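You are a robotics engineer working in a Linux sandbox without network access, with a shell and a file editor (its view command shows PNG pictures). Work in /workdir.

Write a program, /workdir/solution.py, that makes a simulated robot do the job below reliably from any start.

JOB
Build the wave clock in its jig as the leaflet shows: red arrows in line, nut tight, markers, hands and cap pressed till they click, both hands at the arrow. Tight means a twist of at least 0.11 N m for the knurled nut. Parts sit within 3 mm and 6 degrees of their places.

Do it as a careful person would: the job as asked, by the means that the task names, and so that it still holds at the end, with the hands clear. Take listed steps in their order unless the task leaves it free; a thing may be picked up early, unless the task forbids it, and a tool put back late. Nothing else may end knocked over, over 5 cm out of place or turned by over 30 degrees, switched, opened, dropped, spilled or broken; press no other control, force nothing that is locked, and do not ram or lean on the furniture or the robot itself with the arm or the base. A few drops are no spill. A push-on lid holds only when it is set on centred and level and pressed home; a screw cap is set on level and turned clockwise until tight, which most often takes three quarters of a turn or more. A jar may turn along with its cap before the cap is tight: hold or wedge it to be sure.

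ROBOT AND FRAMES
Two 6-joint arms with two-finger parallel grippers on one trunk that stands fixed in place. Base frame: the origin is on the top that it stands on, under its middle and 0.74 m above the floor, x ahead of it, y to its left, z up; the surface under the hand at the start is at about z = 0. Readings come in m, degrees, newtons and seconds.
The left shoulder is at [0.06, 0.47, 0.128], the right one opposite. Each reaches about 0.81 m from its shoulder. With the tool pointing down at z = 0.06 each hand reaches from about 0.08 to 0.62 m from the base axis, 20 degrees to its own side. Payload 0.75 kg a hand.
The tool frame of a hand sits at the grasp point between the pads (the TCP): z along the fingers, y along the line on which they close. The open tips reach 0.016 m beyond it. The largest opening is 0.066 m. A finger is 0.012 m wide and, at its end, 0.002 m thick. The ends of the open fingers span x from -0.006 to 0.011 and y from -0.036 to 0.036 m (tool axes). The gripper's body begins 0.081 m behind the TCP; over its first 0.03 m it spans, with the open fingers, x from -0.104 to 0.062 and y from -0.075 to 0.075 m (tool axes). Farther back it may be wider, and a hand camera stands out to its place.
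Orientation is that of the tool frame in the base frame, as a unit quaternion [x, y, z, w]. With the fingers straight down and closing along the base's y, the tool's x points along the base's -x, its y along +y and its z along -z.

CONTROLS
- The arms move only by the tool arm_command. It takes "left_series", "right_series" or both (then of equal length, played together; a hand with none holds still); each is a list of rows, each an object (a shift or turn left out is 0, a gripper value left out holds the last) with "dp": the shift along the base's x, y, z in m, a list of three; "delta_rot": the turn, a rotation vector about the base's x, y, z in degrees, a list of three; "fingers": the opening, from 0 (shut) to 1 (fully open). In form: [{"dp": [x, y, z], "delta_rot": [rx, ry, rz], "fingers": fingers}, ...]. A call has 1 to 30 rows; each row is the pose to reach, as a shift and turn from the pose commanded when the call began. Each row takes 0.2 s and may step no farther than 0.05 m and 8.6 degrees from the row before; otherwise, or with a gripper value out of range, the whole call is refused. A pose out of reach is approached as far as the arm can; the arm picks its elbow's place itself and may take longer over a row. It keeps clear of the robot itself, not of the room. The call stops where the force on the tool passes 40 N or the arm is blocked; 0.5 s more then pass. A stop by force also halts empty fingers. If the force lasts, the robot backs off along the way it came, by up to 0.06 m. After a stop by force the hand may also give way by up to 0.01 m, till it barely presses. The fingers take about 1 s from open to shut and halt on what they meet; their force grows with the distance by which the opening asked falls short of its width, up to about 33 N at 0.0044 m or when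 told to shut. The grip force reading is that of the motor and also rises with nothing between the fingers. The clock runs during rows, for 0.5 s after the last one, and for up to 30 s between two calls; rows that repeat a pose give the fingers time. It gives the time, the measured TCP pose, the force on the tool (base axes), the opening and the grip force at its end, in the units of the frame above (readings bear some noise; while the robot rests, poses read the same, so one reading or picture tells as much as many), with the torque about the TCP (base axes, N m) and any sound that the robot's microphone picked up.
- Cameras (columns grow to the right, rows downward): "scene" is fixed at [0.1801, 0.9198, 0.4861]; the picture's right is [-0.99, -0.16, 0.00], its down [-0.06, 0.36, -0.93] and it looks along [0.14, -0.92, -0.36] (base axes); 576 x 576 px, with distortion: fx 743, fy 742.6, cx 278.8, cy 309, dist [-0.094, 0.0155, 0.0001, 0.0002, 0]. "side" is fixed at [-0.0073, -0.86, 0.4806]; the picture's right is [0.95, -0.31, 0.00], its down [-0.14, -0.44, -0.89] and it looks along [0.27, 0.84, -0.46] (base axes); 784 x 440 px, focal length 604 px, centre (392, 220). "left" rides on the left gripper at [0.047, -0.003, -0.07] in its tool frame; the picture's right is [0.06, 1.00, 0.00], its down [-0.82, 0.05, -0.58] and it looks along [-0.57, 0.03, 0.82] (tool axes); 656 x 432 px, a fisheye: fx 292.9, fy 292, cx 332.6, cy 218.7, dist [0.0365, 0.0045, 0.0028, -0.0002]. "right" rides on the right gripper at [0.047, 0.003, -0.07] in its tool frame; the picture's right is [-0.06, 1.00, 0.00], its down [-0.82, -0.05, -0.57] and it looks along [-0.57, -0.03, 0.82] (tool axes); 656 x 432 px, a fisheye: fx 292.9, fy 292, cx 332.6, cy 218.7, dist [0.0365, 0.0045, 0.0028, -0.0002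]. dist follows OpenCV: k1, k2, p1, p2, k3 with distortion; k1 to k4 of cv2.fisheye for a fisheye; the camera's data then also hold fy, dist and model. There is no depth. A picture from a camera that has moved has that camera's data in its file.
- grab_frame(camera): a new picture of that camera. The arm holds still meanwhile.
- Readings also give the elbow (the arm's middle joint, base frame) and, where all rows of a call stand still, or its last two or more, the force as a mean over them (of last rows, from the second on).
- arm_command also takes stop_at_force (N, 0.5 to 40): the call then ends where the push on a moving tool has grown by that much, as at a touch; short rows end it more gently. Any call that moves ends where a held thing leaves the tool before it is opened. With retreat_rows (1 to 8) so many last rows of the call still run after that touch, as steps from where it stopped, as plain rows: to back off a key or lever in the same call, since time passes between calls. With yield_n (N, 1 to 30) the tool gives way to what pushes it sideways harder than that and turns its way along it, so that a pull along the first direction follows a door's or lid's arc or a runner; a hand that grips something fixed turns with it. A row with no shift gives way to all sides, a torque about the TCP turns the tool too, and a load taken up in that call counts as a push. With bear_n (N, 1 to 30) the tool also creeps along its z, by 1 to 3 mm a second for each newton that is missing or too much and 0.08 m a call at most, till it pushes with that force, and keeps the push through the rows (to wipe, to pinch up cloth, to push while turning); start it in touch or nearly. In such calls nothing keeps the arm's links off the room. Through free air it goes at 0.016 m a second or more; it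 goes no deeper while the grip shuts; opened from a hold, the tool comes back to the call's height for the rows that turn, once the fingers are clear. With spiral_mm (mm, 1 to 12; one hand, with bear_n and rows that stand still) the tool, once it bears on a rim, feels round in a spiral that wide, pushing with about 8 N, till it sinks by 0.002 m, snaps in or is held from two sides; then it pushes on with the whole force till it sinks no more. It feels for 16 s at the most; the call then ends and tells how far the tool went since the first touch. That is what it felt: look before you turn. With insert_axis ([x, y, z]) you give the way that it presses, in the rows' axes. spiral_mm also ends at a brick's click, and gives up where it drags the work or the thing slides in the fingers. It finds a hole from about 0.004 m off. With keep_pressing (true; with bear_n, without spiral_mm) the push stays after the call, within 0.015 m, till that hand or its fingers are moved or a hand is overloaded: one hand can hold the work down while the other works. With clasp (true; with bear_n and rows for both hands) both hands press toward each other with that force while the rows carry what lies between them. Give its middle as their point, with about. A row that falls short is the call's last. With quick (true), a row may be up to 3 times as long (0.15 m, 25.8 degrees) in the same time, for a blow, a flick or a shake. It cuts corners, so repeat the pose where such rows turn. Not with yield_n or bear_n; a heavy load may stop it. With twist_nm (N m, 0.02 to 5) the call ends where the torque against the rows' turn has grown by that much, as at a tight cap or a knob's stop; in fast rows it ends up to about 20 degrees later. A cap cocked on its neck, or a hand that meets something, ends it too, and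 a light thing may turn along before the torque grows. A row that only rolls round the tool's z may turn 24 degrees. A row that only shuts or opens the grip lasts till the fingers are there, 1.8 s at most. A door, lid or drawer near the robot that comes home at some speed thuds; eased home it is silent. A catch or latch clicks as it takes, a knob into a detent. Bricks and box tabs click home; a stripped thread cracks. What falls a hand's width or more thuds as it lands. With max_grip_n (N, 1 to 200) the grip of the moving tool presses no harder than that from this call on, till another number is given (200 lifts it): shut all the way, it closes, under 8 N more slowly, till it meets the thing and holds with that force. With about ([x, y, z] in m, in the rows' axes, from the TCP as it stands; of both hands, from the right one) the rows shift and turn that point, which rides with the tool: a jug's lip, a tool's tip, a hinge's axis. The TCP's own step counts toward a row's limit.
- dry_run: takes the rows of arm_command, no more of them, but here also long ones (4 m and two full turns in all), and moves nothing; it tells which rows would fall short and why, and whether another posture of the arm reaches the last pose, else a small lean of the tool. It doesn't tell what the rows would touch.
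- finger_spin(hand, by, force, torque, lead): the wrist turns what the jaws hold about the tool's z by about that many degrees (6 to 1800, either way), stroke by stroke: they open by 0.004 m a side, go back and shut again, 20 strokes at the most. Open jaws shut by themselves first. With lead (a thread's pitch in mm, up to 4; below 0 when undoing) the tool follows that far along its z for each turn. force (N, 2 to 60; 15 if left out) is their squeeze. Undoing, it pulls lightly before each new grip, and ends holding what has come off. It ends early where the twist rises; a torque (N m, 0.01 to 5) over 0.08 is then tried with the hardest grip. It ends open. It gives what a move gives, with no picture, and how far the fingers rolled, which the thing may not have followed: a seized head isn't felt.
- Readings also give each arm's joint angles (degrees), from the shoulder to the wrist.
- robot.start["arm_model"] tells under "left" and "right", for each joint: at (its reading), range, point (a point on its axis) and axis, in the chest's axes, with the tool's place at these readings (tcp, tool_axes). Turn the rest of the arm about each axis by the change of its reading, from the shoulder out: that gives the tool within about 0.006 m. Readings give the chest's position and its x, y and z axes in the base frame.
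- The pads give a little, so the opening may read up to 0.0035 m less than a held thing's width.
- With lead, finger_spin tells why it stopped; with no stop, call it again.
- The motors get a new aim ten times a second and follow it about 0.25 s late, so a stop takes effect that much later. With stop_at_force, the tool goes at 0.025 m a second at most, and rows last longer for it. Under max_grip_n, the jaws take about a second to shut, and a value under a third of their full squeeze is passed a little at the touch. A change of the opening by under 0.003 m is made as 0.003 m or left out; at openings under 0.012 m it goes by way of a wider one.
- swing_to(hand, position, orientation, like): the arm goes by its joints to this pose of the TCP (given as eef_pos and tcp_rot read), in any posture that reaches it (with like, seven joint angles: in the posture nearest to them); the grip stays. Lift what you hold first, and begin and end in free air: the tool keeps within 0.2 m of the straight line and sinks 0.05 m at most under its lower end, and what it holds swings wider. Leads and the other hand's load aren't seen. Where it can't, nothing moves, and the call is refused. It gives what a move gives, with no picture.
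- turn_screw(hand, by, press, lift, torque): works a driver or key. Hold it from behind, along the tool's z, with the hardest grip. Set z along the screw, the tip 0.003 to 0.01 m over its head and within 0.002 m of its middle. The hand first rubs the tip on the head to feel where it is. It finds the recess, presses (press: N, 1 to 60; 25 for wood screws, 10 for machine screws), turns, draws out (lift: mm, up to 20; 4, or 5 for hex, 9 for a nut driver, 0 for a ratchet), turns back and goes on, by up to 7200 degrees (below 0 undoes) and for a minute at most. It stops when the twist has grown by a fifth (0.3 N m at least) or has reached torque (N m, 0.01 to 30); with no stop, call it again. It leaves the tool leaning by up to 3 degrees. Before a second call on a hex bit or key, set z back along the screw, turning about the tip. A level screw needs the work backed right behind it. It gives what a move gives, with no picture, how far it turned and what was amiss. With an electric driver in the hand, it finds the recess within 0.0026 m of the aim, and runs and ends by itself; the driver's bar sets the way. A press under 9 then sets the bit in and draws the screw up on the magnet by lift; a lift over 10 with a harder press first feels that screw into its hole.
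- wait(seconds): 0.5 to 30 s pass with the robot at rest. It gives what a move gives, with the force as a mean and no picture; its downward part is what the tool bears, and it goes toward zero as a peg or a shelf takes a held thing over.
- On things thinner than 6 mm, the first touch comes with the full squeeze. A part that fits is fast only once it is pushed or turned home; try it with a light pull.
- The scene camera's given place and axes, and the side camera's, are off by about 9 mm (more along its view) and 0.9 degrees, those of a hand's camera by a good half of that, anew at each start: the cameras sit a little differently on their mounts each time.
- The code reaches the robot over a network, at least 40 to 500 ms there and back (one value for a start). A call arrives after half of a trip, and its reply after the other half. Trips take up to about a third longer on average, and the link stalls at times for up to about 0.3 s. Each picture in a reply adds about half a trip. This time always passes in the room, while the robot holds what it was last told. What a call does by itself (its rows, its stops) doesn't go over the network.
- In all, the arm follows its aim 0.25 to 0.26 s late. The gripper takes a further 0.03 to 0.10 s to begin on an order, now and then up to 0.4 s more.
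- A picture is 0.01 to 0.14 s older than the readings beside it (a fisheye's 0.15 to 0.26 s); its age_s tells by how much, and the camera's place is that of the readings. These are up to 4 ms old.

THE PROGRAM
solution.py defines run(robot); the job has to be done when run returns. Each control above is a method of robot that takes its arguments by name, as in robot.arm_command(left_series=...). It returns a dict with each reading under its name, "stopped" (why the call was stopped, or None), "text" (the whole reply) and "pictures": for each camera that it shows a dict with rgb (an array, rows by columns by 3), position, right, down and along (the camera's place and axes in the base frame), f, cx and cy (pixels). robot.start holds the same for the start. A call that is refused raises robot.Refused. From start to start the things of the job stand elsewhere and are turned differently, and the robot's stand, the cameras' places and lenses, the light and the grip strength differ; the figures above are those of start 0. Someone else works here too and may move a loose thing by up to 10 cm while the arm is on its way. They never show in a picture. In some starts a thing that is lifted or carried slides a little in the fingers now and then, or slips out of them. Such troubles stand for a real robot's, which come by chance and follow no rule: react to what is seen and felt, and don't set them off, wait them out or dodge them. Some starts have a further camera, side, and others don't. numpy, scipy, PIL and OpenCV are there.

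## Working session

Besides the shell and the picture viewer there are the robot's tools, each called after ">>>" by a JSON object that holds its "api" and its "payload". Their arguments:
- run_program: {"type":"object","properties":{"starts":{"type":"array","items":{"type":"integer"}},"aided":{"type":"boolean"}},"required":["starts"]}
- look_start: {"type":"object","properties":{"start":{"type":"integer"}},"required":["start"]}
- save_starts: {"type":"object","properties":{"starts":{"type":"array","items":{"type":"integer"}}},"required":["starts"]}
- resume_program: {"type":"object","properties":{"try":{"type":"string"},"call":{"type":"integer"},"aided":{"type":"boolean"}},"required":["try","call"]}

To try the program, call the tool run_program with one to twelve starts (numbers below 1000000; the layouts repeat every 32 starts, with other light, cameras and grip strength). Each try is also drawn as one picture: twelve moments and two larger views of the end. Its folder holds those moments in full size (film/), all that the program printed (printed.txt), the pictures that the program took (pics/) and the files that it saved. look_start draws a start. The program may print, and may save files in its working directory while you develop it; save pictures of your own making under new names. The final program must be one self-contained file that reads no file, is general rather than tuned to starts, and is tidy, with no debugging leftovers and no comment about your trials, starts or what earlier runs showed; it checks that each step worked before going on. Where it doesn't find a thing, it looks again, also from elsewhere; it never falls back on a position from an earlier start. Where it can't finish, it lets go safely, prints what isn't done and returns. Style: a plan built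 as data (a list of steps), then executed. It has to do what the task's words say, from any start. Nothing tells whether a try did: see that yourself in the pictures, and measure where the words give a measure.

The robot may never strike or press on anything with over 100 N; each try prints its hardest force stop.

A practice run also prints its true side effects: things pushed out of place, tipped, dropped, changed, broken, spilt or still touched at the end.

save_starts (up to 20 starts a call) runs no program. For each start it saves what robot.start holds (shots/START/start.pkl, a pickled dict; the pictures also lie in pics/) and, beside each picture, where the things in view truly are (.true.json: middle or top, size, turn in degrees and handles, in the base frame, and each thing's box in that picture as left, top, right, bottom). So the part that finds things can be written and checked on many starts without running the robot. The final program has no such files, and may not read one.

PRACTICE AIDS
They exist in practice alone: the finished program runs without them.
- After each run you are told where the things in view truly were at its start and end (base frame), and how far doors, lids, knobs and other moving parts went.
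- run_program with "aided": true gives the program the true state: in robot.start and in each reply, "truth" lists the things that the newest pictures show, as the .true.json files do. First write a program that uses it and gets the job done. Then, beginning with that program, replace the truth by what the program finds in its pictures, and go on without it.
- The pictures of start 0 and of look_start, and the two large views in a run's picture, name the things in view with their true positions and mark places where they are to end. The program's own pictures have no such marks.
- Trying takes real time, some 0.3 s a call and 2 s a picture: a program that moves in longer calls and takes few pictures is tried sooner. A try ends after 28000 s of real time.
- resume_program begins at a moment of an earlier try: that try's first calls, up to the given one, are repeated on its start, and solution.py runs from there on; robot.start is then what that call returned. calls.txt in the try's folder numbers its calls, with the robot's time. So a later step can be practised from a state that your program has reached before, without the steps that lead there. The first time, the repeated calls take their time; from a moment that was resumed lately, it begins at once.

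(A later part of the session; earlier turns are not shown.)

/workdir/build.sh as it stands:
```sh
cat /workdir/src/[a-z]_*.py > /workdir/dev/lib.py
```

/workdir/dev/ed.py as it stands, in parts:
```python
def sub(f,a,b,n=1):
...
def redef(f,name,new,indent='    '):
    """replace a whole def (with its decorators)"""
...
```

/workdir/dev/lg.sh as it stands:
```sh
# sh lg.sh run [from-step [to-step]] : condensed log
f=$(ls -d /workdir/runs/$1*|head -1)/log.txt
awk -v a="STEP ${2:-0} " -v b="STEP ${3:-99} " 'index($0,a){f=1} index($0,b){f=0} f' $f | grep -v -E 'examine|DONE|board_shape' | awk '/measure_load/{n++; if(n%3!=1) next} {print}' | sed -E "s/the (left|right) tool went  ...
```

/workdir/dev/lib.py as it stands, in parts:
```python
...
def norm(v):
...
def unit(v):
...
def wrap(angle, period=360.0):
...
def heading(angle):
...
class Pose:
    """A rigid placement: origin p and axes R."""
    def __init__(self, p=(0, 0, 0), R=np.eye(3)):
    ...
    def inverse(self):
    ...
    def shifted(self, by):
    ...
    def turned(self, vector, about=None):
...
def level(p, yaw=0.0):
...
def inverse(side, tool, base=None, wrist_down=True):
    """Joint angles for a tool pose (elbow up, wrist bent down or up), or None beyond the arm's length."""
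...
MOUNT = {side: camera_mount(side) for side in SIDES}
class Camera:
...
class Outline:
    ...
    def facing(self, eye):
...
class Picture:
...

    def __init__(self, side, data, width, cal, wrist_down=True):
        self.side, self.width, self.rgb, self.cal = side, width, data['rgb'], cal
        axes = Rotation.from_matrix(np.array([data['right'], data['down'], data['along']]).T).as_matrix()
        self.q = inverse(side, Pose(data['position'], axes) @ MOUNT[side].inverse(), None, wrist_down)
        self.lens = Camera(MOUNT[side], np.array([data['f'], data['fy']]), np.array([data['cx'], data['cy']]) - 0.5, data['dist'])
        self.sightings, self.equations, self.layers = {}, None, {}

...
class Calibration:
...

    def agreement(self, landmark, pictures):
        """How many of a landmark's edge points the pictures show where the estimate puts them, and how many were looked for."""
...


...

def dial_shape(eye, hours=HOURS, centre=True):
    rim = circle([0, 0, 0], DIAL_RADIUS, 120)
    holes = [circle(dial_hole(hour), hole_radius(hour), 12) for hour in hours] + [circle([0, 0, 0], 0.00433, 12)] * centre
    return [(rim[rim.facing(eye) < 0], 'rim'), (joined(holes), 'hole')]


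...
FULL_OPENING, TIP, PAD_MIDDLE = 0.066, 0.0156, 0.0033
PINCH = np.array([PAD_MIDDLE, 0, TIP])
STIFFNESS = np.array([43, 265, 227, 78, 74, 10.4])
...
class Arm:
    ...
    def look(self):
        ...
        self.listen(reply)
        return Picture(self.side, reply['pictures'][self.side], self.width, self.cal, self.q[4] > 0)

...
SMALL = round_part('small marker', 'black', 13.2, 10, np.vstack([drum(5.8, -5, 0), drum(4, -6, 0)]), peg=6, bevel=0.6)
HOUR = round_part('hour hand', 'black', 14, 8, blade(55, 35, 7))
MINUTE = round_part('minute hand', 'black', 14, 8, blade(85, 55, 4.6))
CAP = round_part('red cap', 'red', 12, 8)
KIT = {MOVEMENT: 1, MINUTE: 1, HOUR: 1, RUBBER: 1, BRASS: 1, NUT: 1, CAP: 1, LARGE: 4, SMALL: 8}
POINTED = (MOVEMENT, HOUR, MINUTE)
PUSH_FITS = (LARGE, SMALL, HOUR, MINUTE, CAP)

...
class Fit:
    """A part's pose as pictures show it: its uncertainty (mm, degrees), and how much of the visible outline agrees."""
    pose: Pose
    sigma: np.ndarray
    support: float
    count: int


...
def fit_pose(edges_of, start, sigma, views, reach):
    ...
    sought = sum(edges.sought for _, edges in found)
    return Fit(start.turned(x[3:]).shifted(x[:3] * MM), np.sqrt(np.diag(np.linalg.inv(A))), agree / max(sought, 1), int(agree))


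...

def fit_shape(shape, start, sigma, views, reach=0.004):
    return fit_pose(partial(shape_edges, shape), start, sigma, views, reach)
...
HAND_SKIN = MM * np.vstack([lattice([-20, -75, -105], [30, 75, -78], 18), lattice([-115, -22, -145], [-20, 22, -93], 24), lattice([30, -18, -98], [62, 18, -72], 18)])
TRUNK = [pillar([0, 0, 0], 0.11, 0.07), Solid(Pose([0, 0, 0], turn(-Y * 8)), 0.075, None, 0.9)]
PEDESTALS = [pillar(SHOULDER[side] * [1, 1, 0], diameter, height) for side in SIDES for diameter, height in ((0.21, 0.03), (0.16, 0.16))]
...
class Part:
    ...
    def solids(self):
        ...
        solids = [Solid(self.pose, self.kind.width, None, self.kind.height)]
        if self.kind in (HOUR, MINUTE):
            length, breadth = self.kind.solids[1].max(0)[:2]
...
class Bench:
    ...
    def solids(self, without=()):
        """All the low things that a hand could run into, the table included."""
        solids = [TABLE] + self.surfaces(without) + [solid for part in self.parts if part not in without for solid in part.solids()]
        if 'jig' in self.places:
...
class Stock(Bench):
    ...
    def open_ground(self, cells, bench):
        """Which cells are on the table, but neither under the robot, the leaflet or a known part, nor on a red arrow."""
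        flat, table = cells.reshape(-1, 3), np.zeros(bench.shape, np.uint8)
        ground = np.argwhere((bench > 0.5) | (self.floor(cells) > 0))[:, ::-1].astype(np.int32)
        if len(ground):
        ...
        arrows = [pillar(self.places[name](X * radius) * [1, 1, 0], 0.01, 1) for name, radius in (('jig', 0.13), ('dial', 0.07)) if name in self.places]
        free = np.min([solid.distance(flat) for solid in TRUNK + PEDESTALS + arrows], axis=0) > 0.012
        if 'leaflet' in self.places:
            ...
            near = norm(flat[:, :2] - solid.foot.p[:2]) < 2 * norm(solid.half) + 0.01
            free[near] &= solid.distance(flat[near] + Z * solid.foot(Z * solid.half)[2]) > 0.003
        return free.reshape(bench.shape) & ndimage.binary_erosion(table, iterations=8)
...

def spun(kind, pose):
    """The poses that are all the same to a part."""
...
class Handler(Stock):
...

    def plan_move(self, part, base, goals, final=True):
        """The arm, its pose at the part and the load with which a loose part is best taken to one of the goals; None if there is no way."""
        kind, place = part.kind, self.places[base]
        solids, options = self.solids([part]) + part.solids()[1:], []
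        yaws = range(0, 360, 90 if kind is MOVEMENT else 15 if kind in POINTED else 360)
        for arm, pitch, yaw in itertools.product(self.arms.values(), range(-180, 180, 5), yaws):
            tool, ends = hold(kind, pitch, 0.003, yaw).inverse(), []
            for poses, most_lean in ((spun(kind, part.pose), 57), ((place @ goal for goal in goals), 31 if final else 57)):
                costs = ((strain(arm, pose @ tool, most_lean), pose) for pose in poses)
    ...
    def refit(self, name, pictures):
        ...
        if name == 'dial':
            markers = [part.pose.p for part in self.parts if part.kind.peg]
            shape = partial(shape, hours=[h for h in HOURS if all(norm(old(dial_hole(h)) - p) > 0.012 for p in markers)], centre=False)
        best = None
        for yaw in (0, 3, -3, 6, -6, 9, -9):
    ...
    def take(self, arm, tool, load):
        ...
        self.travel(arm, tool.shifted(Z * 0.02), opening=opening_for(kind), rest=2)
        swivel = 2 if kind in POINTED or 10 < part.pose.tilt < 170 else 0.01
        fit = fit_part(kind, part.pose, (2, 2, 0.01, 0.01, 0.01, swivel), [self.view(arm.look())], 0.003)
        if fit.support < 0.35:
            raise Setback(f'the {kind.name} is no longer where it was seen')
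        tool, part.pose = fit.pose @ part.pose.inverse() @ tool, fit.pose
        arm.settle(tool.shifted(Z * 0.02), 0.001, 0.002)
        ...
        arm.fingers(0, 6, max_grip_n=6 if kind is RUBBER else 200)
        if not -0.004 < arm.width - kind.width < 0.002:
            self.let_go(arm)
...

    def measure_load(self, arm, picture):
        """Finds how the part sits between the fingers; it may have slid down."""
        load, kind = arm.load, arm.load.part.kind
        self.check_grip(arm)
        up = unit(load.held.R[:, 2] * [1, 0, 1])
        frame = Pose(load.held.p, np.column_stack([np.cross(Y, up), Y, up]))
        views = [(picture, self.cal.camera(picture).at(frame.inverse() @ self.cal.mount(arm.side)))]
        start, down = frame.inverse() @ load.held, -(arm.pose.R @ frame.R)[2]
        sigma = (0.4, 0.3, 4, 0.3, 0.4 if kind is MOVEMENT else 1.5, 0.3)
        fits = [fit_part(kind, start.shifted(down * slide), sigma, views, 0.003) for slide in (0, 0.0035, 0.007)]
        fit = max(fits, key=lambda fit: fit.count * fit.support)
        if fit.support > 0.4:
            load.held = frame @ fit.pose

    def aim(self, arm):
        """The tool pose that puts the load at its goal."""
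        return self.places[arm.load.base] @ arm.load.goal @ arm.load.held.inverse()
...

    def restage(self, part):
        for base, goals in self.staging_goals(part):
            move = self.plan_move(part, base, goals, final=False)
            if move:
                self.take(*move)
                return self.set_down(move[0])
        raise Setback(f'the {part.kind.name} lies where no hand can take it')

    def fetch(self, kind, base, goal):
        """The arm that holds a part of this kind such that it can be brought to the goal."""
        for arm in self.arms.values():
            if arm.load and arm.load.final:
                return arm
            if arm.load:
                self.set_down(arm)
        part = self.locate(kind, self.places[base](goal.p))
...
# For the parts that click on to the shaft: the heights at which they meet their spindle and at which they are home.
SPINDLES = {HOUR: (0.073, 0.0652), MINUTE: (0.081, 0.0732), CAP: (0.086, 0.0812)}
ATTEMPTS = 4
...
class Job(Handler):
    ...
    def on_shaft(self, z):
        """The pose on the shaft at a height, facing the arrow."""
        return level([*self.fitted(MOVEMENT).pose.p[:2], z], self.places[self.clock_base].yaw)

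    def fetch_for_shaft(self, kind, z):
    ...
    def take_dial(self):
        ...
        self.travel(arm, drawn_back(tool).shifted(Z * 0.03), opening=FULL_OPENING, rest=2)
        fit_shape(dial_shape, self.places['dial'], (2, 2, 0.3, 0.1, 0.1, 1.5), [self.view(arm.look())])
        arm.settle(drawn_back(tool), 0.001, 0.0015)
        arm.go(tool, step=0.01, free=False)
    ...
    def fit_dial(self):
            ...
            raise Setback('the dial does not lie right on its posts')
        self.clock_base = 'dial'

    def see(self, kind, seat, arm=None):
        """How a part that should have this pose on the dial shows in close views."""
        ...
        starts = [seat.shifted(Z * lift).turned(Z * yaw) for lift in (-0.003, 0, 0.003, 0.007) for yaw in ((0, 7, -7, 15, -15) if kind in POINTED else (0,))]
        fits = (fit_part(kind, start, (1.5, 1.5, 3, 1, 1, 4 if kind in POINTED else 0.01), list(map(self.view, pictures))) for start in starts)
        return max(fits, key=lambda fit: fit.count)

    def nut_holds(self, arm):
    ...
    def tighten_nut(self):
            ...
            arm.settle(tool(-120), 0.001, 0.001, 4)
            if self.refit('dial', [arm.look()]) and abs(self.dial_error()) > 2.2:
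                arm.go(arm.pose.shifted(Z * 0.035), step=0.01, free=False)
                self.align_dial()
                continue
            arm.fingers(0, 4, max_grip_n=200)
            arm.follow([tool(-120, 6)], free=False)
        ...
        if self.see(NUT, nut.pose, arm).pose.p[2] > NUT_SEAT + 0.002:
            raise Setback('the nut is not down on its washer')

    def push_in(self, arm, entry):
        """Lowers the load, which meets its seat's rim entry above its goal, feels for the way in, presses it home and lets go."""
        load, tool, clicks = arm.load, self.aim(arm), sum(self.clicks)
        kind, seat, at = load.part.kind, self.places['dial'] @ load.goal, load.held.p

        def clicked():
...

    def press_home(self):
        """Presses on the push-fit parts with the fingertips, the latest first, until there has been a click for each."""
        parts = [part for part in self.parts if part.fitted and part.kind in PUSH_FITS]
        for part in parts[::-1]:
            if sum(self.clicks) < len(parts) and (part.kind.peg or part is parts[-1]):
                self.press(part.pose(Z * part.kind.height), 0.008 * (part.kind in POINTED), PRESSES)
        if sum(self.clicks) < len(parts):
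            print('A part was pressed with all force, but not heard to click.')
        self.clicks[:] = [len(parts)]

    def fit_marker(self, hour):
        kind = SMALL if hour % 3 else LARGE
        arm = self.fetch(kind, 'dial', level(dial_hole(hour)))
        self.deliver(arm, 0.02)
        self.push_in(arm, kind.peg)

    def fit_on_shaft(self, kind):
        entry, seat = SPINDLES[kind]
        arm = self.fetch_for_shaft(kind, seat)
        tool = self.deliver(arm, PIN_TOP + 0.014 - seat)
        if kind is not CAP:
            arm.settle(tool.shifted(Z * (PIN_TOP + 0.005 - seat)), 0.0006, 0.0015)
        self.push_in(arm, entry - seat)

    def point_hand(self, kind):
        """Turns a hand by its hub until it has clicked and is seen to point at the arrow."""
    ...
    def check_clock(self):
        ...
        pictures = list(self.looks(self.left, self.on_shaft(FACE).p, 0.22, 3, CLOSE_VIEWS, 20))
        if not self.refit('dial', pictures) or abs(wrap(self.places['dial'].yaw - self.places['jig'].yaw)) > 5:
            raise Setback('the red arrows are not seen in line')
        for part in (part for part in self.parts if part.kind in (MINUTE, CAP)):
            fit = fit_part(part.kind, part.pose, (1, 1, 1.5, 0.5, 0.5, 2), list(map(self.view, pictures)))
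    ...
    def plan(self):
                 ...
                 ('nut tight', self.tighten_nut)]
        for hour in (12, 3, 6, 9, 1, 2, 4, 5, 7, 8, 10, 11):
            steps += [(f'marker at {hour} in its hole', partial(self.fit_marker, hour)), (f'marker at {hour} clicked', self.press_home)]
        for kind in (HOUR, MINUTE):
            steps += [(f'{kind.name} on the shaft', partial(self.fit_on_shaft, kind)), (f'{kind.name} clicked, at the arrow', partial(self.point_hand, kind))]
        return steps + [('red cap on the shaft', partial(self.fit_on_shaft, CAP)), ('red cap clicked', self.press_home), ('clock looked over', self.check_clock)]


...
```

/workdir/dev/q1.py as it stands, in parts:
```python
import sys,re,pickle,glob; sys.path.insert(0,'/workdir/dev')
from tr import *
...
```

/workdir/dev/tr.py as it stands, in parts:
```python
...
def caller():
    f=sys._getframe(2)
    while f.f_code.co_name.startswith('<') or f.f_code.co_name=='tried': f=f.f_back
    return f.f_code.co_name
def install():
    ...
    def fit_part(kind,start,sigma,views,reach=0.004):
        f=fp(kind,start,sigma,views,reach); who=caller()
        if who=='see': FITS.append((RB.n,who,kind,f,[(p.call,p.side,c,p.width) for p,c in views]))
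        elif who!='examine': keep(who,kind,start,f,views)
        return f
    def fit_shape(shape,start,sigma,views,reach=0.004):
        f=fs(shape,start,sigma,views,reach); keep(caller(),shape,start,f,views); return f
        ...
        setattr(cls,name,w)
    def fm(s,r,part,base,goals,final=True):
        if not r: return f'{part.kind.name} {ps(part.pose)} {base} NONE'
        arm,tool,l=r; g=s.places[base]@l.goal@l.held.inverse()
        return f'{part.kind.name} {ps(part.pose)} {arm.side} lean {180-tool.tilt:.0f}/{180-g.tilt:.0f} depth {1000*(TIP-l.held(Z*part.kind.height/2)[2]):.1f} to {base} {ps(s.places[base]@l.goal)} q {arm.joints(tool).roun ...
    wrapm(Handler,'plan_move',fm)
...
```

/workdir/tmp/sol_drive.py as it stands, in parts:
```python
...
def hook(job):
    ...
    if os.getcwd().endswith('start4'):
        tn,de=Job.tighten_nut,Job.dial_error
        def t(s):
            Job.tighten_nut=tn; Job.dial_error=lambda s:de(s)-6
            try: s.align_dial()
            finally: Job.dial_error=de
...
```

```bash
cd /workdir; cp -r src tmp/src_ctx7; cat > tmp/e1.py <<'EOF'
import sys; sys.path.insert(0,'/workdir/dev')
from ed import *
# 1 picture pose from the arm's readings
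sub('b_camera','''    def __init__(self, side, data, width, cal, wrist_down=True):
        self.side, self.width, self.rgb, self.cal = side, width, data['rgb'], cal
        axes = Rotation.from_matrix(np.array([data['right'], data['down'], data['along']]).T).as_matrix()
        self.q = inverse(side, Pose(data['position'], axes) @ MOUNT[side].inverse(), None, wrist_down)
''','''    def __init__(self, side, data, q, width, cal):
        self.side, self.q, self.width, self.rgb, self.cal = side, q, width, data['rgb'], cal
''')
sub('e_arm',"reply['pictures'][self.side], self.width, self.cal, self.q[4] > 0)","reply['pictures'][self.side], self.q, self.width, self.cal)")
for f in ('h_bench','j_handling','k_job'): sub(f,'rest=2','rest=STILL',0)
sub('e_arm',"PINCH = np.array","# So many rows at rest let an arm come to a standstill before a picture.\nSTILL = 4\nPINCH = np.array")
redef('c_calibration','agreement','')
sub('f_parts','''    """A part's pose as pictures show it: its uncertainty (mm, degrees), and how much of the visible outline agrees."""
    pose: Pose
    sigma: np.ndarray
''','''    """A part's pose as pictures show it, with the share and the number of its visible outline's points that agree."""
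    pose: Pose
''')
sub('f_parts',"np.sqrt(np.diag(np.linalg.inv(A))), ","")
sub('f_parts','''def fit_shape(''','''def best_fit(kind, starts, sigma, views, reach=0.004):
    return max((fit_part(kind, start, sigma, views, reach) for start in starts), key=lambda fit: fit.count * fit.support)


def fit_shape(''')
# 3 markers help to place the dial
sub('d_landmarks','''def dial_shape(eye, hours=HOURS, centre=True):
    rim = circle([0, 0, 0], DIAL_RADIUS, 120)
    holes = [circle(dial_hole(hour), hole_radius(hour), 12) for hour in hours] + [circle([0, 0, 0], 0.00433, 12)] * centre
''','''def dial_shape(eye, hours=HOURS, centre=True, marked=()):
    """The dial's rim, the holes of these hours, the hole in its centre, and the small markers at the marked hours."""
    rim = circle([0, 0, 0], DIAL_RADIUS, 120)
    holes = [circle(dial_hole(hour), hole_radius(hour), 12) for hour in hours] + [circle([0, 0, 0], 0.00433, 12)] * centre
    for hour in marked:
        top, foot = (circle(dial_hole(hour) + Z * z, 0.0064, 16) for z in (0.0098, 0.0002))
        holes += [top[top.facing(eye) < 0], foot[foot.facing(eye) > 0]]
''')
sub('j_handling','''            markers = [part.pose.p for part in self.parts if part.kind.peg]
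            shape = partial(shape, hours=[h for h in HOURS if all(norm(old(dial_hole(h)) - p) > 0.012 for p in markers)], centre=False)
''','''            taken = {hour: part for hour in HOURS for part in self.parts if norm(old(dial_hole(hour)) - part.pose.p) < 0.012}
            marked = [hour for hour, part in taken.items() if part.fitted and part.kind is SMALL]
            shape = partial(shape, hours=[hour for hour in HOURS if hour not in taken], centre=False, marked=marked)
''')
sub('k_job','''        return level([*self.fitted(MOVEMENT).pose.p[:2], z], self.places[self.clock_base].yaw)
''','''        base = self.places[self.clock_base]
        return level([*(base if self.clock_base == 'dial' else self.fitted(MOVEMENT).pose).p[:2], z], base.yaw)
''')
sub('k_job','''        self.clock_base = 'dial'
''','''        self.clock_base = 'dial'
        self.fitted(MOVEMENT).pose = self.on_shaft(POCKET_FLOOR)
''')
# 2 last look and load
sub('j_handling','''        swivel = 2 if kind in POINTED or 10 < part.pose.tilt < 170 else 0.01
        fit = fit_part(kind, part.pose, (2, 2, 0.01, 0.01, 0.01, swivel), [self.view(arm.look())], 0.003)
        if fit.support < 0.35:
''','''        swivel = 2 if kind in POINTED or 10 < part.pose.tilt < 170 else 0.01
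        starts = [part.pose.shifted(by) for by in (0 * X, *0.003 * heading(np.arange(0, 360, 90.0)))]
        fit = best_fit(kind, starts, (2, 2, 0.01, 0.01, 0.01, swivel), [self.view(arm.look())], 0.003)
        if fit.support < 0.45:
''')
sub('j_handling',"if not -0.004 < arm.width - kind.width < 0.002:","if not -0.004 < arm.width - kind.width < (0.002 if load.final else 0.006):")
redef('j_handling','measure_load','''
    def measure_load(self, arm, picture):
        """Finds how the part sits between the fingers; it may have slid or turned. Tells whether the picture shows it."""
        load, kind = arm.load, arm.load.part.kind
        self.check_grip(arm)
        up = unit(load.held.R[:, 2] * [1, 0, 1])
        frame = Pose(load.held.p, np.column_stack([np.cross(Y, up), Y, up]))
        views = [(picture, self.cal.camera(picture).at(frame.inverse() @ self.cal.mount(arm.side)))]
        start, down = frame.inverse() @ load.held, -(arm.pose.R @ frame.R)[2]
        sigma = (0.4, 0.3, 4, 0.3, 0.4 if kind is MOVEMENT else 1.5, 5 if kind in HANDS else 0.3)
        starts = [start.shifted(down * slide).turned(Z * yaw) for slide in (0, 0.0035, 0.007, -0.0035, -0.007) for yaw in ((0, 5, -5, 10, -10) if kind in HANDS else (0,))]
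        fit = best_fit(kind, starts, sigma, views, 0.003)
        if fit.support > 0.4:
            load.held = frame @ fit.pose
        return fit.support > 0.4
''')
sub('f_parts',"POINTED = (MOVEMENT, HOUR, MINUTE)\n","HANDS = (HOUR, MINUTE)\nPOINTED = (MOVEMENT, *HANDS)\n")
sub('h_bench',"self.kind in (HOUR, MINUTE)","self.kind in HANDS")
sub('i_stock',"kind in (HOUR, MINUTE)","kind in HANDS")
sub('f_parts',"HOUR = round_part('hour hand', 'black', 14, 8, blade(55, 35, 7))","HOUR = round_part('hour hand', 'black', 13.9, 8, blade(56.5, 36.5, 6.7))")
sub('f_parts',"MINUTE = round_part('minute hand', 'black', 14, 8,","MINUTE = round_part('minute hand', 'black', 13.9, 8,")
# 4 grips that keep a hand's blade in view
sub('j_handling','''    def plan_move(self, part, base, goals, final=True):
        """The arm, its pose at the part and the load with which a loose part is best taken to one of the goals; None if there is no way."""
        kind, place = part.kind, self.places[base]
        solids, options = self.solids([part]) + part.solids()[1:], []
        yaws = range(0, 360, 90 if kind is MOVEMENT else 15 if kind in POINTED else 360)
        for arm, pitch, yaw in itertools.product(self.arms.values(), range(-180, 180, 5), yaws):
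            tool, ends = hold(kind, pitch, 0.003, yaw).inverse(), []
            for poses, most_lean in ((spun(kind, part.pose), 57),''','''    def plan_move(self, part, base, goals, final=True, taken_as=None):
        """The arm, its pose at the part and the load with which a loose part is best taken to one of the goals; None if there is no way."""
        kind, place = part.kind, self.places[base]
        solids, options = self.solids([part]) + part.solids()[1:], []
        for arm, pitch, yaw in itertools.product(self.arms.values(), range(-180, 180, 5), grip_yaws(kind, final)):
            tool, ends = hold(kind, pitch, 0.003, yaw).inverse(), []
            for poses, most_lean in ((spun(kind, taken_as or part.pose), 57),''')
sub('j_handling','''def spun(kind, pose):''','''def grip_yaws(kind, final):
    """From which sides a part may be gripped. A clock hand's blade is kept off the fingers, and for fitting also in the camera's view."""
    if kind in HANDS:
        return (0, *range(135, 226, 15)) + (() if final else (-45, -30, -15, 15, 30, 45))
    return (0, 90, 180, 270) if kind is MOVEMENT else (0,)


def spun(kind, pose):''')
# 6 trunk
sub('g_room',"TRUNK = [pillar([0, 0, 0], 0.11, 0.07), ","TRUNK_FOOT = pillar([0, 0, 0], 0.106, 0.045)\nTRUNK = [pillar([0, 0, 0.045], 0.09, 0.025), ")
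sub('h_bench',"solids = [TABLE] + self.surfaces(without)","solids = [TABLE, TRUNK_FOOT] + self.surfaces(without)")
sub('i_stock',"for solid in TRUNK + PEDESTALS + arrows], axis=0) > 0.012","for solid in [TRUNK_FOOT] + PEDESTALS + arrows], axis=0) > 0.008")
redef('j_handling','restage','''
    def restage(self, part):
        """Puts a part where it is easier to fit. One that cannot be taken across its axis is at least moved, taken like a ball."""
        ways = [(base, goals, None) for base, goals in self.staging_goals(part)]
        if part.pose.tilt > 10 and part.kind not in POINTED:
            ball = level(part.middle - Z * part.kind.height / 2)
            lift = ball.p[2] - self.floor(ball.p) + 0.001
            ways += [('table', spun(part.kind, level(spot + Z * lift)), ball) for spot in self.free_spots(part)]
        for base, goals, taken_as in ways:
            move = self.plan_move(part, base, goals, False, taken_as)
            if move:
                self.take(*move)
                return self.set_down(move[0])
        raise Setback(f'the {part.kind.name} lies where no hand can take it')
''')
# 7 parts under the dial hide nothing
sub('i_stock',"free[near] &= solid.distance(flat[near] + Z * solid.foot(Z * solid.half)[2]) > 0.003",
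 "free[near] &= np.min([solid.distance(flat[near] + Z * (floor[near, None] + z)) for z in (0.002, 0.009)], axis=0) > 0.003")
sub('i_stock','''        flat, table = cells.reshape(-1, 3), np.zeros(bench.shape, np.uint8)
        ground = np.argwhere((bench > 0.5) | (self.floor(cells) > 0))''','''        flat, floor, table = cells.reshape(-1, 3), self.floor(cells).ravel(), np.zeros(bench.shape, np.uint8)
        ground = np.argwhere((bench > 0.5) | (floor.reshape(bench.shape) > 0))''')
# 5 no dial dragging
redef('k_job','align_dial',''); redef('k_job','dial_error','')
sub('k_job','''            if self.refit('dial', [arm.look()]) and abs(self.dial_error()) > 2.2:
                arm.go(arm.pose.shifted(Z * 0.035), step=0.01, free=False)
                self.align_dial()
                continue
''','')
sub('k_job','''            raise Setback('the nut is not down on its washer')
''','''            raise Setback('the nut is not down on its washer')
        self.check_arrows()

    def check_arrows(self):
        if abs(wrap(self.places['dial'].yaw - self.places['jig'].yaw)) > 5:
            raise Setback('the red arrows are not in line')
''')
sub('k_job','''        if not self.refit('dial', pictures) or abs(wrap(self.places['dial'].yaw - self.places['jig'].yaw)) > 5:
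            raise Setback('the red arrows are not seen in line')
''','''        if not self.refit('dial', pictures):
            raise Setback('the dial is not seen in its place')
        self.check_arrows()
''')
sub('k_job','''        fit_shape(dial_shape, self.places['dial'], (2, 2, 0.3, 0.1, 0.1, 1.5), [self.view(arm.look())])
''','''        seen = fit_shape(dial_shape, self.places['dial'], (2, 2, 0.3, 0.1, 0.1, 1.5), [self.view(arm.look())])
        if seen.support < 0.25 or norm(seen.pose.p - self.places['dial'].p) > 0.006:
            raise Setback('the dial is no longer where it was seen')
''')
# push fits
sub('k_job',"SPINDLES = {HOUR: (0.073, 0.0652), MINUTE: (0.081, 0.0732), CAP: (0.086, 0.0812)}","SPINDLES = {HOUR: (0.0715, 0.0635), MINUTE: (0.0795, 0.0717), CAP: (PIN_TOP, 0.0797)}")
redef('k_job','push_in','''
    def push_in(self, arm, entry, clear):
        """Lowers the load from a clear height above its goal to its seat's rim, entry above the goal, feels for the way in and presses it home."""
        load, tool, clicks = arm.load, self.aim(arm), sum(self.clicks)
        kind, at = load.part.kind, load.held.p

        def clicked():
            return sum(self.clicks) > clicks

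        def height():
            return arm.pose.p[2] - self.aim(arm).p[2]

        arm.settle(tool.shifted(Z * clear), 0.0004, 0.0012, 8)
        arm.go(tool.shifted(Z * (entry - 0.002)), step=0.0015 if kind.peg else 0.003, free=False)
        if height() < entry + 0.003:
            arm.push(tool.shifted(Z * (entry - 0.003)), (2, 4, 4, 4), at)
        for number in range(3):
            if clicked() or (height() < entry - 0.0015 and (kind.peg or number)) or (number and kind.peg):
                break
            arm.send([arm.command] * 5, bear_n=10, spiral_mm=3 if kind.peg else 2, insert_axis=[0, 0, -1])
        if not clicked():
            self.bear(arm, Pose([*arm.pose.p[:2], tool.p[2]], tool.R), at, PRESSES if height() < entry else PRESSES[:1], tool.p[2] - 0.0015)
            arm.push(Pose(arm.pose.p, tool.R), (8, 5, 3, 3), at)
        self.check_grip(arm)
        if not clicked():
            self.measure_load(arm, arm.look())
            if height() > entry - 0.001:
                raise Setback(f'the {kind.name} does not find its way in')
        self.let_go(arm)
        self.record(load.part, self.places['dial'] @ load.goal)
''')
sub('k_job',"self.push_in(arm, kind.peg)","self.push_in(arm, kind.peg, kind.peg + 0.0025)")
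redef('k_job','fit_on_shaft','''
    def fit_on_shaft(self, kind):
        entry, seat = SPINDLES[kind]
        arm = self.fetch_for_shaft(kind, seat)
        self.deliver(arm, PIN_TOP + 0.014 - seat)
        self.push_in(arm, entry - seat, PIN_TOP + 0.004 - seat)
''')
redef('k_job','point_hand','''
    def finish_on_shaft(self, kind):
        """Presses a hand or the cap home unless it has clicked, and sees that it sits and points right."""
        self.press_home()
        part = self.fitted(kind)
        seen = self.see(kind, part.pose)
        if seen.support < 0.4 or norm(seen.pose.p - part.pose.p) > 0.003:
            raise Setback(f'the {kind.name} is not seen in its place on the shaft')
        if kind in HANDS and abs(wrap(seen.pose.yaw - self.places['dial'].yaw)) > 5.5:
            raise Setback(f'the {kind.name} does not point at the arrow')
''')
sub('k_job','''        for kind in (HOUR, MINUTE):
            steps += [(f'{kind.name} on the shaft', partial(self.fit_on_shaft, kind)), (f'{kind.name} clicked, at the arrow', partial(self.point_hand, kind))]
        return steps + [('red cap on the shaft', partial(self.fit_on_shaft, CAP)), ('red cap clicked', self.press_home), ('clock looked over', self.check_clock)]
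''','''        for kind in (HOUR, MINUTE, CAP):
            steps += [(f'{kind.name} on the shaft', partial(self.fit_on_shaft, kind)), (f'{kind.name} clicked in place', partial(self.finish_on_shaft, kind))]
        return steps + [('clock looked over', self.check_clock)]
''')
sub('k_job','''        fits = (fit_part(kind, start, (1.5, 1.5, 3, 1, 1, 4 if kind in POINTED else 0.01), list(map(self.view, pictures))) for start in starts)
        return max(fits, key=lambda fit: fit.count)
''','''        return best_fit(kind, starts, (1.5, 1.5, 3, 1, 1, 4 if kind in POINTED else 0.01), list(map(self.view, pictures)))
''')
EOF
python3 tmp/e1.py && sh build.sh && python3 -c "
import sys; sys.path.insert(0,'dev'); import lib"; grep -n "Fit(" dev/*.py | grep -v lib | cut -c1-140; cat dev/sf.py dev/q1.py
```

```text
dev/g8.py:6:    f=fit_part(SMALL,held,[2,.3,1,.3,2,.01],[(p,cam)]) if k!='hover' else Fit(held.shifted(Z*0.015),0,0,0); print(k,f.pose.p*100
dev/tr.py:39:            FITS.append((RB.n,'examine',k,Fit(r[1],0,r[0],0),[(p.call,p.side,c,p.width) for p,c in s.best_views(P,k.middle(r[1]
# show fits: python sf.py run call[:who] ...
from dv import *
import sys,glob
def load(run):
    d=glob.glob(f'/workdir/runs/{run}*')[0]; return d,pickle.load(open(d+'/fits.pkl','rb'))[0]
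class P: pass
def pic(d,call,side):
    calls=[int(l.split()[0]) for l in open(d+'/calls.txt') if 'grab_frame' in l]; files=sorted((f for f in glob.glob(d+'/pics/*.png') if '/000_' not in f),key=lambda f:int(f.split('/')[-1].split('_')[0]))
    p=P(); p.rgb=cv2.imread(files[calls.index(call)-len(calls)])[:,:,::-1].copy(); return p
def views(d,V,cal):
    out=[]
    for c,side,cam,width in V:
        p=Picture.__new__(Picture); p.rgb=pic(d,c,side).rgb; p.side,p.width,p.cal,p.layers,p.lens,p.call=side,width,cal,{},cam,c; out.append((p,cam))
    return out
if __name__=='__main__':
  ims=[];lab=[]
  for spec in sys.argv[1:]:
    run,call,*who=spec.split(':'); d,F=load(run)
    S=[f for f in F if f[0]==int(call) and (not who or who[0] in f[1] or who[0] in getattr(f[2],'name',''))]
    n,w,what,f,V=max(S,key=lambda f:f[3].count or f[3].support) if len(who)<2 else S[int(who[1])]
    for c,side,cam,width in V:
        p=pic(d,c,side)
        if isinstance(what,Kind): im=crop(p,cam,what,f.pose,*((149,1) if what in POINTED else (49,3)))
        else:
            im=p.rgb
            for o,_ in what(f.pose.inverse()(cam.p)):
                for u in cam.project(f.pose(o.points)): cv2.circle(im,tuple(u.round().astype(int).tolist()),1,(255,0,255),-1)
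            im=cv2.resize(im,(455,299),interpolation=cv2.INTER_AREA)
        ims.append(im); lab.append(f'{run} #{c} {w[:8]} {f.support:.2f}')
  sheet(ims,cols=4 if max(i.shape[1] for i in ims)<310 else 3,labels=lab)
import sys,re,pickle,glob; sys.path.insert(0,'/workdir/dev')
from tr import *
def tools(run,side):
    d=glob.glob(f'/workdir/runs/{run}*')[0]; fits,cal=pickle.load(open(d+'/fits.pkl','rb')); out={}
    for blk in re.split(r'(?m)^#',open(d+'/replies.txt').read())[1:]:
        L=blk.split('\n'); D=dict(l.split(': ',1) for l in L[1:] if ': ' in l)
        if side+'_joint angles' in D: out[int(L[0].split()[0])]=cal.tool(side,np.delete(np.array(eval(D[side+'_joint angles'])),2))
    return out
if __name__=='__main__':
    T=tools(sys.argv[1],sys.argv[4])
    for n in range(int(sys.argv[2]),int(sys.argv[3])+1):
        if n in T:
            P=T[n](hand_points(0.055)); print(n,'pinch',mm(T[n](PINCH)),'lowest',mm(P[:,2].min()))
```

```bash
cd /workdir; cat > tmp/e2.py <<'EOF'
import sys; sys.path.insert(0,'/workdir/dev')
from ed import *
redef('k_job','press_home','''
    def press_home(self):
        """Presses on the push-fit parts with the fingertips, the latest first, until there has been a click for each."""
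        parts = [part for part in self.parts if part.fitted and part.kind in PUSH_FITS]
        for part in parts[::-1]:
            if sum(self.clicks) < len(parts) and (part.kind.peg or part is parts[-1]):
                self.press(part.pose(Z * part.kind.height), 0.008 * (part.kind in HANDS), PRESSES)
                if sum(self.clicks) < len(parts):
                    self.confirm(part)
        if sum(self.clicks) < len(parts):
            print('All parts are seen in their places, though one was not heard to click.')
        self.clicks[:] = [len(parts)]

    def confirm(self, part):
        """Looks whether a part that has not clicked is home all the same; if it is not even in its seat, it counts as loose again."""
        seen = self.see(part.kind, part.pose)
        if seen.support < 0.4 or norm(seen.pose.p - part.pose.p) > 0.0055:
            part.pose, part.fitted = seen.pose, False
        if not part.fitted or seen.pose.p[2] - part.pose.p[2] > 0.0018:
            raise Setback(f'the {part.kind.name} has not clicked home')

    def vacant(self, kind, seat):
        return not any(part.fitted and part.kind is kind and norm(part.pose.p - seat.p) < 0.01 for part in self.parts)
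''')
redef('k_job','fit_marker','''
    def fit_marker(self, hour):
        kind, seat = SMALL if hour % 3 else LARGE, level(dial_hole(hour))
        if self.vacant(kind, self.places['dial'] @ seat):
            arm = self.fetch(kind, 'dial', seat)
            self.deliver(arm, 0.02)
            self.push_in(arm, kind.peg, kind.peg + 0.0025)
        self.press_home()
''')
redef('k_job','finish_on_shaft','')
redef('k_job','fit_on_shaft','''
    def fit_on_shaft(self, kind):
        """Presses a hand or the cap on to its spindle, and sees that it sits and points right."""
        entry, seat = SPINDLES[kind]
        if self.vacant(kind, self.on_shaft(seat)):
            arm = self.fetch_for_shaft(kind, seat)
            self.deliver(arm, PIN_TOP + 0.014 - seat)
            self.push_in(arm, entry - seat, PIN_TOP + 0.004 - seat)
        self.press_home()
        seen = self.see(kind, self.on_shaft(seat))
        if seen.support < 0.3 or norm(seen.pose.p - self.on_shaft(seat).p) > 0.004:
            raise Setback(f'the {kind.name} is not seen on the shaft')
        if kind in HANDS and abs(wrap(seen.pose.yaw - self.places['dial'].yaw)) > 6:
            raise Setback(f'the {kind.name} does not point at the arrow')
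''')
sub('k_job','''        for hour in (12, 3, 6, 9, 1, 2, 4, 5, 7, 8, 10, 11):
            steps += [(f'marker at {hour} in its hole', partial(self.fit_marker, hour)), (f'marker at {hour} clicked', self.press_home)]
        for kind in (HOUR, MINUTE, CAP):
            steps += [(f'{kind.name} on the shaft', partial(self.fit_on_shaft, kind)), (f'{kind.name} clicked in place', partial(self.finish_on_shaft, kind))]
''','''        steps += [(f'marker clicked in at {hour}', partial(self.fit_marker, hour)) for hour in (12, 3, 6, 9, 1, 2, 4, 5, 7, 8, 10, 11)]
        steps += [(f'{kind.name} clicked on', partial(self.fit_on_shaft, kind)) for kind in (HOUR, MINUTE, CAP)]
''')
EOF
python3 tmp/e2.py && sh build.sh
python3 - <<'EOF'
s=open('/workdir/dev/tr.py').read()
s=s.replace("while f.f_code.co_name.startswith('<') or f.f_code.co_name=='tried'","while f.f_code.co_name.startswith('<') or f.f_code.co_name in('tried','best_fit')")
s=s.replace("Fit(r[1],0,r[0],0)","Fit(r[1],r[0],0)")
s=s.replace('''        if who=='see': FITS.append((RB.n,who,kind,f,[(p.call,p.side,c,p.width) for p,c in views]))
        elif who!='examine': keep(who,kind,start,f,views)
        return f
''','''        if who not in('examine','see','take','measure_load'): keep(who,kind,start,f,views)
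        return f
    bf=lib.best_fit
    def best_fit(kind,starts,sigma,views,reach=0.004):
        f=bf(kind,starts,sigma,views,reach); who=caller()
        if who=='see': FITS.append((RB.n,who,kind,f,[(p.call,p.side,c,p.width) for p,c in views]))
        else: keep(who,kind,starts[0],f,views)
        return f
    lib.best_fit=best_fit
''')
s=s.replace("def fm(s,r,part,base,goals,final=True):","def fm(s,r,part,base,goals,final=True,taken_as=None):")
s=s.replace("{arm.side} lean","{arm.side}{\" BALL\" if taken_as else \"\"} gripyaw {(l.held.R[:,0].round(2)).tolist() if part.kind in HANDS else \"\"} lean")
open('/workdir/dev/tr.py','w').write(s)
s=open('/workdir/dev/lg.sh').read().replace(" | awk '/measure_load/{n++; if(n%3!=1) next} {print}'","").replace("s/ marker//;","s/ marker//; s/gripyaw lean/lean/;")
open('/workdir/dev/lg.sh','w').write(s)
EOF
python3 --version; cd dev; python3 -c "import tr; tr.install()"; cd ..
cat > solution.py <<'EOF'
import sys; sys.path.insert(0,'/workdir/dev')
from tr import *
def run(robot): drive(robot,only=[*range(13),13,17,18,25,26,27,28])
EOF
```

```text
Python 3.13.15
```

>>> {"api": "run_program", "payload": {"starts": [5,8,10,13]}}

```text
start 5: the program ran to its end; ended at 578 s after 226 calls; force stops 0; side effects: none; picture: runs/035_start5/film.png
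truly, at the start (base frame, m): clock movement middle [0.24, -0.382, 0.027], turned 56.0 degrees; poured clock dial middle [0.284, 0.268, 0.043], turned -98.0 degrees; rubber washer middle [0.453, -0.184, 0.018], turned -90.0 degrees; brass washer middle [0.453, -0.244, 0.017], turned -90.0 degrees; knurled nut middle [0.453, -0.304, 0.019], turned -90.0 degrees; large hour marker middle [0.129, -0.116, 0.008], turned -116.0 degrees; large hour marker middle [0.271, -0.178, 0.014], turned -91.0 degrees; large hour marker middle [0.27, -0.218, 0.014], turned -91.0 degrees; large hour marker middle [0.269, -0.258, 0.014], turned -91.0 degrees; small hour marker middle [0.199, -0.072, 0.008], turned 59.0 degrees; small hour marker middle [0.223, -0.027, 0.008], turned 116.0 degrees; small hour marker middle [0.31, -0.219, 0.014], turned -91.0 degrees; small hour marker middle [0.309, -0.259, 0.014], turned -91.0 degrees; small hour marker middle [0.349, 0.001, 0.014], turned 149.0 degrees; small hour marker middle [0.351, -0.18, 0.014], turned -91.0 degrees; small hour marker middle [0.35, -0.22, 0.014], turned -91.0 degrees
truly, at the end (base frame, m): clock movement middle [0.361, 0.05, 0.057], turned -90.0 degrees; poured clock dial middle [0.284, 0.268, 0.043], turned -98.0 degrees; rubber washer middle [0.35, 0.049, 0.048], turned -53.0 degrees; brass washer middle [0.453, -0.244, 0.017], turned -90.0 degrees; knurled nut middle [0.453, -0.304, 0.019], turned -90.0 degrees; large hour marker middle [0.129, -0.116, 0.008], turned -116.0 degrees; large hour marker middle [0.271, -0.178, 0.014], turned -91.0 degrees; large hour marker middle [0.27, -0.218, 0.014], turned -91.0 degrees; large hour marker middle [0.269, -0.258, 0.014], turned -91.0 degrees; small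 hour marker middle [0.199, -0.072, 0.008], turned 59.0 degrees; small hour marker middle [0.223, -0.027, 0.008], turned 116.0 degrees; small hour marker middle [0.31, -0.219, 0.014], turned -91.0 degrees; small hour marker middle [0.309, -0.259, 0.014], turned -91.0 degrees; small hour marker middle [0.349, 0.001, 0.014], turned 149.0 degrees; small hour marker middle [0.351, -0.18, 0.014], turned -91.0 degrees; small hour marker middle [0.35, -0.22, 0.014], turned -91.0 degrees
#183 Setback: the small marker is no longer where it was seen.
#196 Setback: the small marker is no longer where it was seen.
#209 Setback: the small marker is no longer where it was seen.
#222 Setback: the small marker is no longer where it was seen.
gave up at 7 room for the dial

start 8: the program ran to its end; ended at 1239 s after 519 calls; force stops 0; side effects: none; picture: runs/035_start8/film.png
truly, at the start (base frame, m): clock movement middle [0.648, -0.284, 0.027], turned -136.0 degrees; poured clock dial middle [0.253, 0.246, 0.043], turned -93.0 degrees; rubber washer middle [0.41, -0.145, 0.018], turned -90.0 degrees; brass washer middle [0.41, -0.205, 0.017], turned -90.0 degrees; knurled nut middle [0.41, -0.265, 0.019], turned -90.0 degrees; large hour marker middle [0.2, 0.05, 0.008], turned -69.0 degrees; large hour marker middle [0.252, -0.17, 0.014], turned -90.0 degrees; large hour marker middle [0.189, -0.218, 0.008], turned -24.0 degrees; large hour marker middle [0.097, -0.259, 0.008], turned -131.0 degrees; small hour marker middle [0.292, -0.13, 0.014], turned -90.0 degrees; small hour marker middle [0.292, -0.17, 0.014], turned -90.0 degrees; small hour marker middle [0.292, -0.21, 0.014], turned -90.0 degrees; small hour marker middle [0.292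, -0.25, 0.014], turned -90.0 degrees; small hour marker middle [0.237, -0.09, 0.008], turned 27.0 degrees; small hour marker middle [0.332, -0.17, 0.014], turned -90.0 degrees; small hour marker middle [0.332, -0.21, 0.014], turned -90.0 degrees
truly, at the end (base frame, m): clock movement middle [0.36, 0.05, 0.057], turned -90.0 degrees; poured clock dial middle [0.349, 0.049, 0.052], turned -88.0 degrees; rubber washer middle [0.35, 0.049, 0.048], turned -58.0 degrees; brass washer middle [0.349, 0.049, 0.056], turned -10.0 degrees; knurled nut middle [0.349, 0.05, 0.059], turned -59.0 degrees; large hour marker middle [0.445, 0.053, 0.057], turned -68.0 degrees; large hour marker middle [0.252, -0.17, 0.014], turned -90.0 degrees; large hour marker middle [0.189, -0.218, 0.008], turned -24.0 degrees; large hour marker middle [0.097, -0.259, 0.008], turned -131.0 degrees; small hour marker middle [0.434, 0.005, 0.057], turned -104.0 degrees; small hour marker middle [0.292, -0.17, 0.014], turned -90.0 degrees; small hour marker middle [0.292, -0.21, 0.014], turned -90.0 degrees; small hour marker middle [0.292, -0.25, 0.014], turned -90.0 degrees; small hour marker middle [0.237, -0.09, 0.008], turned 27.0 degrees; small hour marker middle [0.4, -0.032, 0.057], turned -88.0 degrees; small hour marker middle [0.332, -0.21, 0.014], turned -90.0 degrees
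all done, call 516

start 10: the program ran to its end; ended at 1764 s after 667 calls; force stops 0; side effects: none; picture: runs/035_start10/film.png
truly, at the start (base frame, m): clock movement middle [0.276, -0.44, 0.027], turned -171.0 degrees; poured clock dial middle [0.302, 0.242, 0.043], turned -93.0 degrees; rubber washer middle [0.393, -0.171, 0.018], turned -97.0 degrees; brass washer middle [0.385, -0.23, 0.017], turned -97.0 degrees; knurled nut middle [0.377, -0.29, 0.019], turned -97.0 degrees; large hour marker middle [0.095, -0.024, 0.008], turned -171.0 degrees; large hour marker middle [0.142, -0.075, 0.008], turned -44.0 degrees; large hour marker middle [0.217, -0.303, 0.014], turned -91.0 degrees; large hour marker middle [0.077, -0.22, 0.008], turned -59.0 degrees; small hour marker middle [0.258, -0.224, 0.014], turned -91.0 degrees; small hour marker middle [0.244, -0.145, 0.008], turned 48.0 degrees; small hour marker middle [0.257, -0.304, 0.014], turned -91.0 degrees; small hour marker middle [0.256, -0.344, 0.014], turned -91.0 degrees; small hour marker middle [0.436, -0.066, 0.008], turned -128.0 degrees; small hour marker middle [0.298, -0.265, 0.014], turned -91.0 degrees; small hour marker middle [0.297, -0.305, 0.014], turned -91.0 degrees
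truly, at the end (base frame, m): clock movement middle [0.311, 0.0, 0.057], turned -91.0 degrees; poured clock dial middle [0.3, 0.0, 0.052], turned -90.0 degrees; rubber washer middle [0.3, 0.0, 0.048], turned -55.0 degrees; brass washer middle [0.3, 0.0, 0.056], turned -51.0 degrees; knurled nut middle [0.3, 0.0, 0.059], turned -79.0 degrees; large hour marker middle [0.095, -0.024, 0.008], turned -171.0 degrees; large hour marker middle [0.396, 0.001, 0.057], turned -31.0 degrees; large hour marker middle [0.217, -0.303, 0.014], turned -91.0 degrees; large hour marker middle [0.077, -0.22, 0.008], turned -59.0 degrees; small hour marker middle [0.258, -0.224, 0.014], turned -91.0 degrees; small hour marker middle [0.349, -0.083, 0.057], turned 50.0 degrees; small hour marker middle [0.257, -0.304, 0.014], turned -91.0 degrees; small hour marker middle [0.256, -0.344, 0.014], turned -91.0 degrees; small hour marker middle [0.384, -0.047, 0.057], turned 157.0 degrees; small hour marker middle [0.298, -0.265, 0.014], turned -91.0 degrees; small hour marker middle [0.297, -0.305, 0.014], turned -91.0 degrees
#451 Setback: the small marker is no longer where it was seen.
all done, call 664

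start 13: the program ran to its end; ended at 1479 s after 589 calls; force stops 0; side effects: none; picture: runs/035_start13/film.png
truly, at the start (base frame, m): clock movement middle [0.246, -0.304, 0.027], turned 165.0 degrees; poured clock dial middle [0.282, 0.318, 0.043], turned -92.0 degrees; rubber washer middle [0.373, -0.123, 0.018], turned -75.0 degrees; brass washer middle [0.389, -0.181, 0.017], turned -75.0 degrees; knurled nut middle [0.404, -0.239, 0.019], turned -75.0 degrees; large hour marker middle [0.123, -0.068, 0.008], turned -94.0 degrees; large hour marker middle [0.174, -0.115, 0.008], turned 107.0 degrees; large hour marker middle [0.085, -0.096, 0.008], turned -126.0 degrees; large hour marker middle [0.007, -0.165, 0.008], turned 129.0 degrees; small hour marker middle [0.242, -0.08, 0.014], turned -90.0 degrees; small hour marker middle [0.242, -0.12, 0.014], turned -90.0 degrees; small hour marker middle [0.242, -0.16, 0.014], turned -90.0 degrees; small hour marker middle [0.242, -0.2, 0.014], turned -90.0 degrees; small hour marker middle [0.263, -0.041, 0.008], turned -109.0 degrees; small hour marker middle [0.282, -0.12, 0.014], turned -90.0 degrees; small hour marker middle [0.282, -0.16, 0.014], turned -90.0 degrees
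truly, at the end (base frame, m): clock movement middle [0.311, 0.101, 0.057], turned -90.0 degrees; poured clock dial middle [0.3, 0.101, 0.052], turned -91.0 degrees; rubber washer middle [0.3, 0.1, 0.048], turned -58.0 degrees; brass washer middle [0.3, 0.101, 0.056], turned -52.0 degrees; knurled nut middle [0.3, 0.101, 0.059], turned -25.0 degrees; large hour marker middle [0.123, -0.068, 0.008], turned -94.0 degrees; large hour marker middle [0.396, 0.1, 0.057], turned -4.0 degrees; large hour marker middle [0.085, -0.096, 0.008], turned -126.0 degrees; large hour marker middle [0.007, -0.165, 0.008], turned 129.0 degrees; small hour marker middle [0.347, 0.017, 0.057], turned -105.0 degrees; small hour marker middle [0.242, -0.12, 0.014], turned -90.0 degrees; small hour marker middle [0.242, -0.16, 0.014], turned -90.0 degrees; small hour marker middle [0.242, -0.2, 0.014], turned -90.0 degrees; small hour marker middle [0.383, 0.052, 0.057], turned -65.0 degrees; small hour marker middle [0.282, -0.12, 0.014], turned -90.0 degrees; small hour marker middle [0.282, -0.16, 0.014], turned -90.0 degrees
#188 Setback: the dial does not lie right on its posts.
#226 Setback: the dial does not lie right on its posts.
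all done, call 587
```

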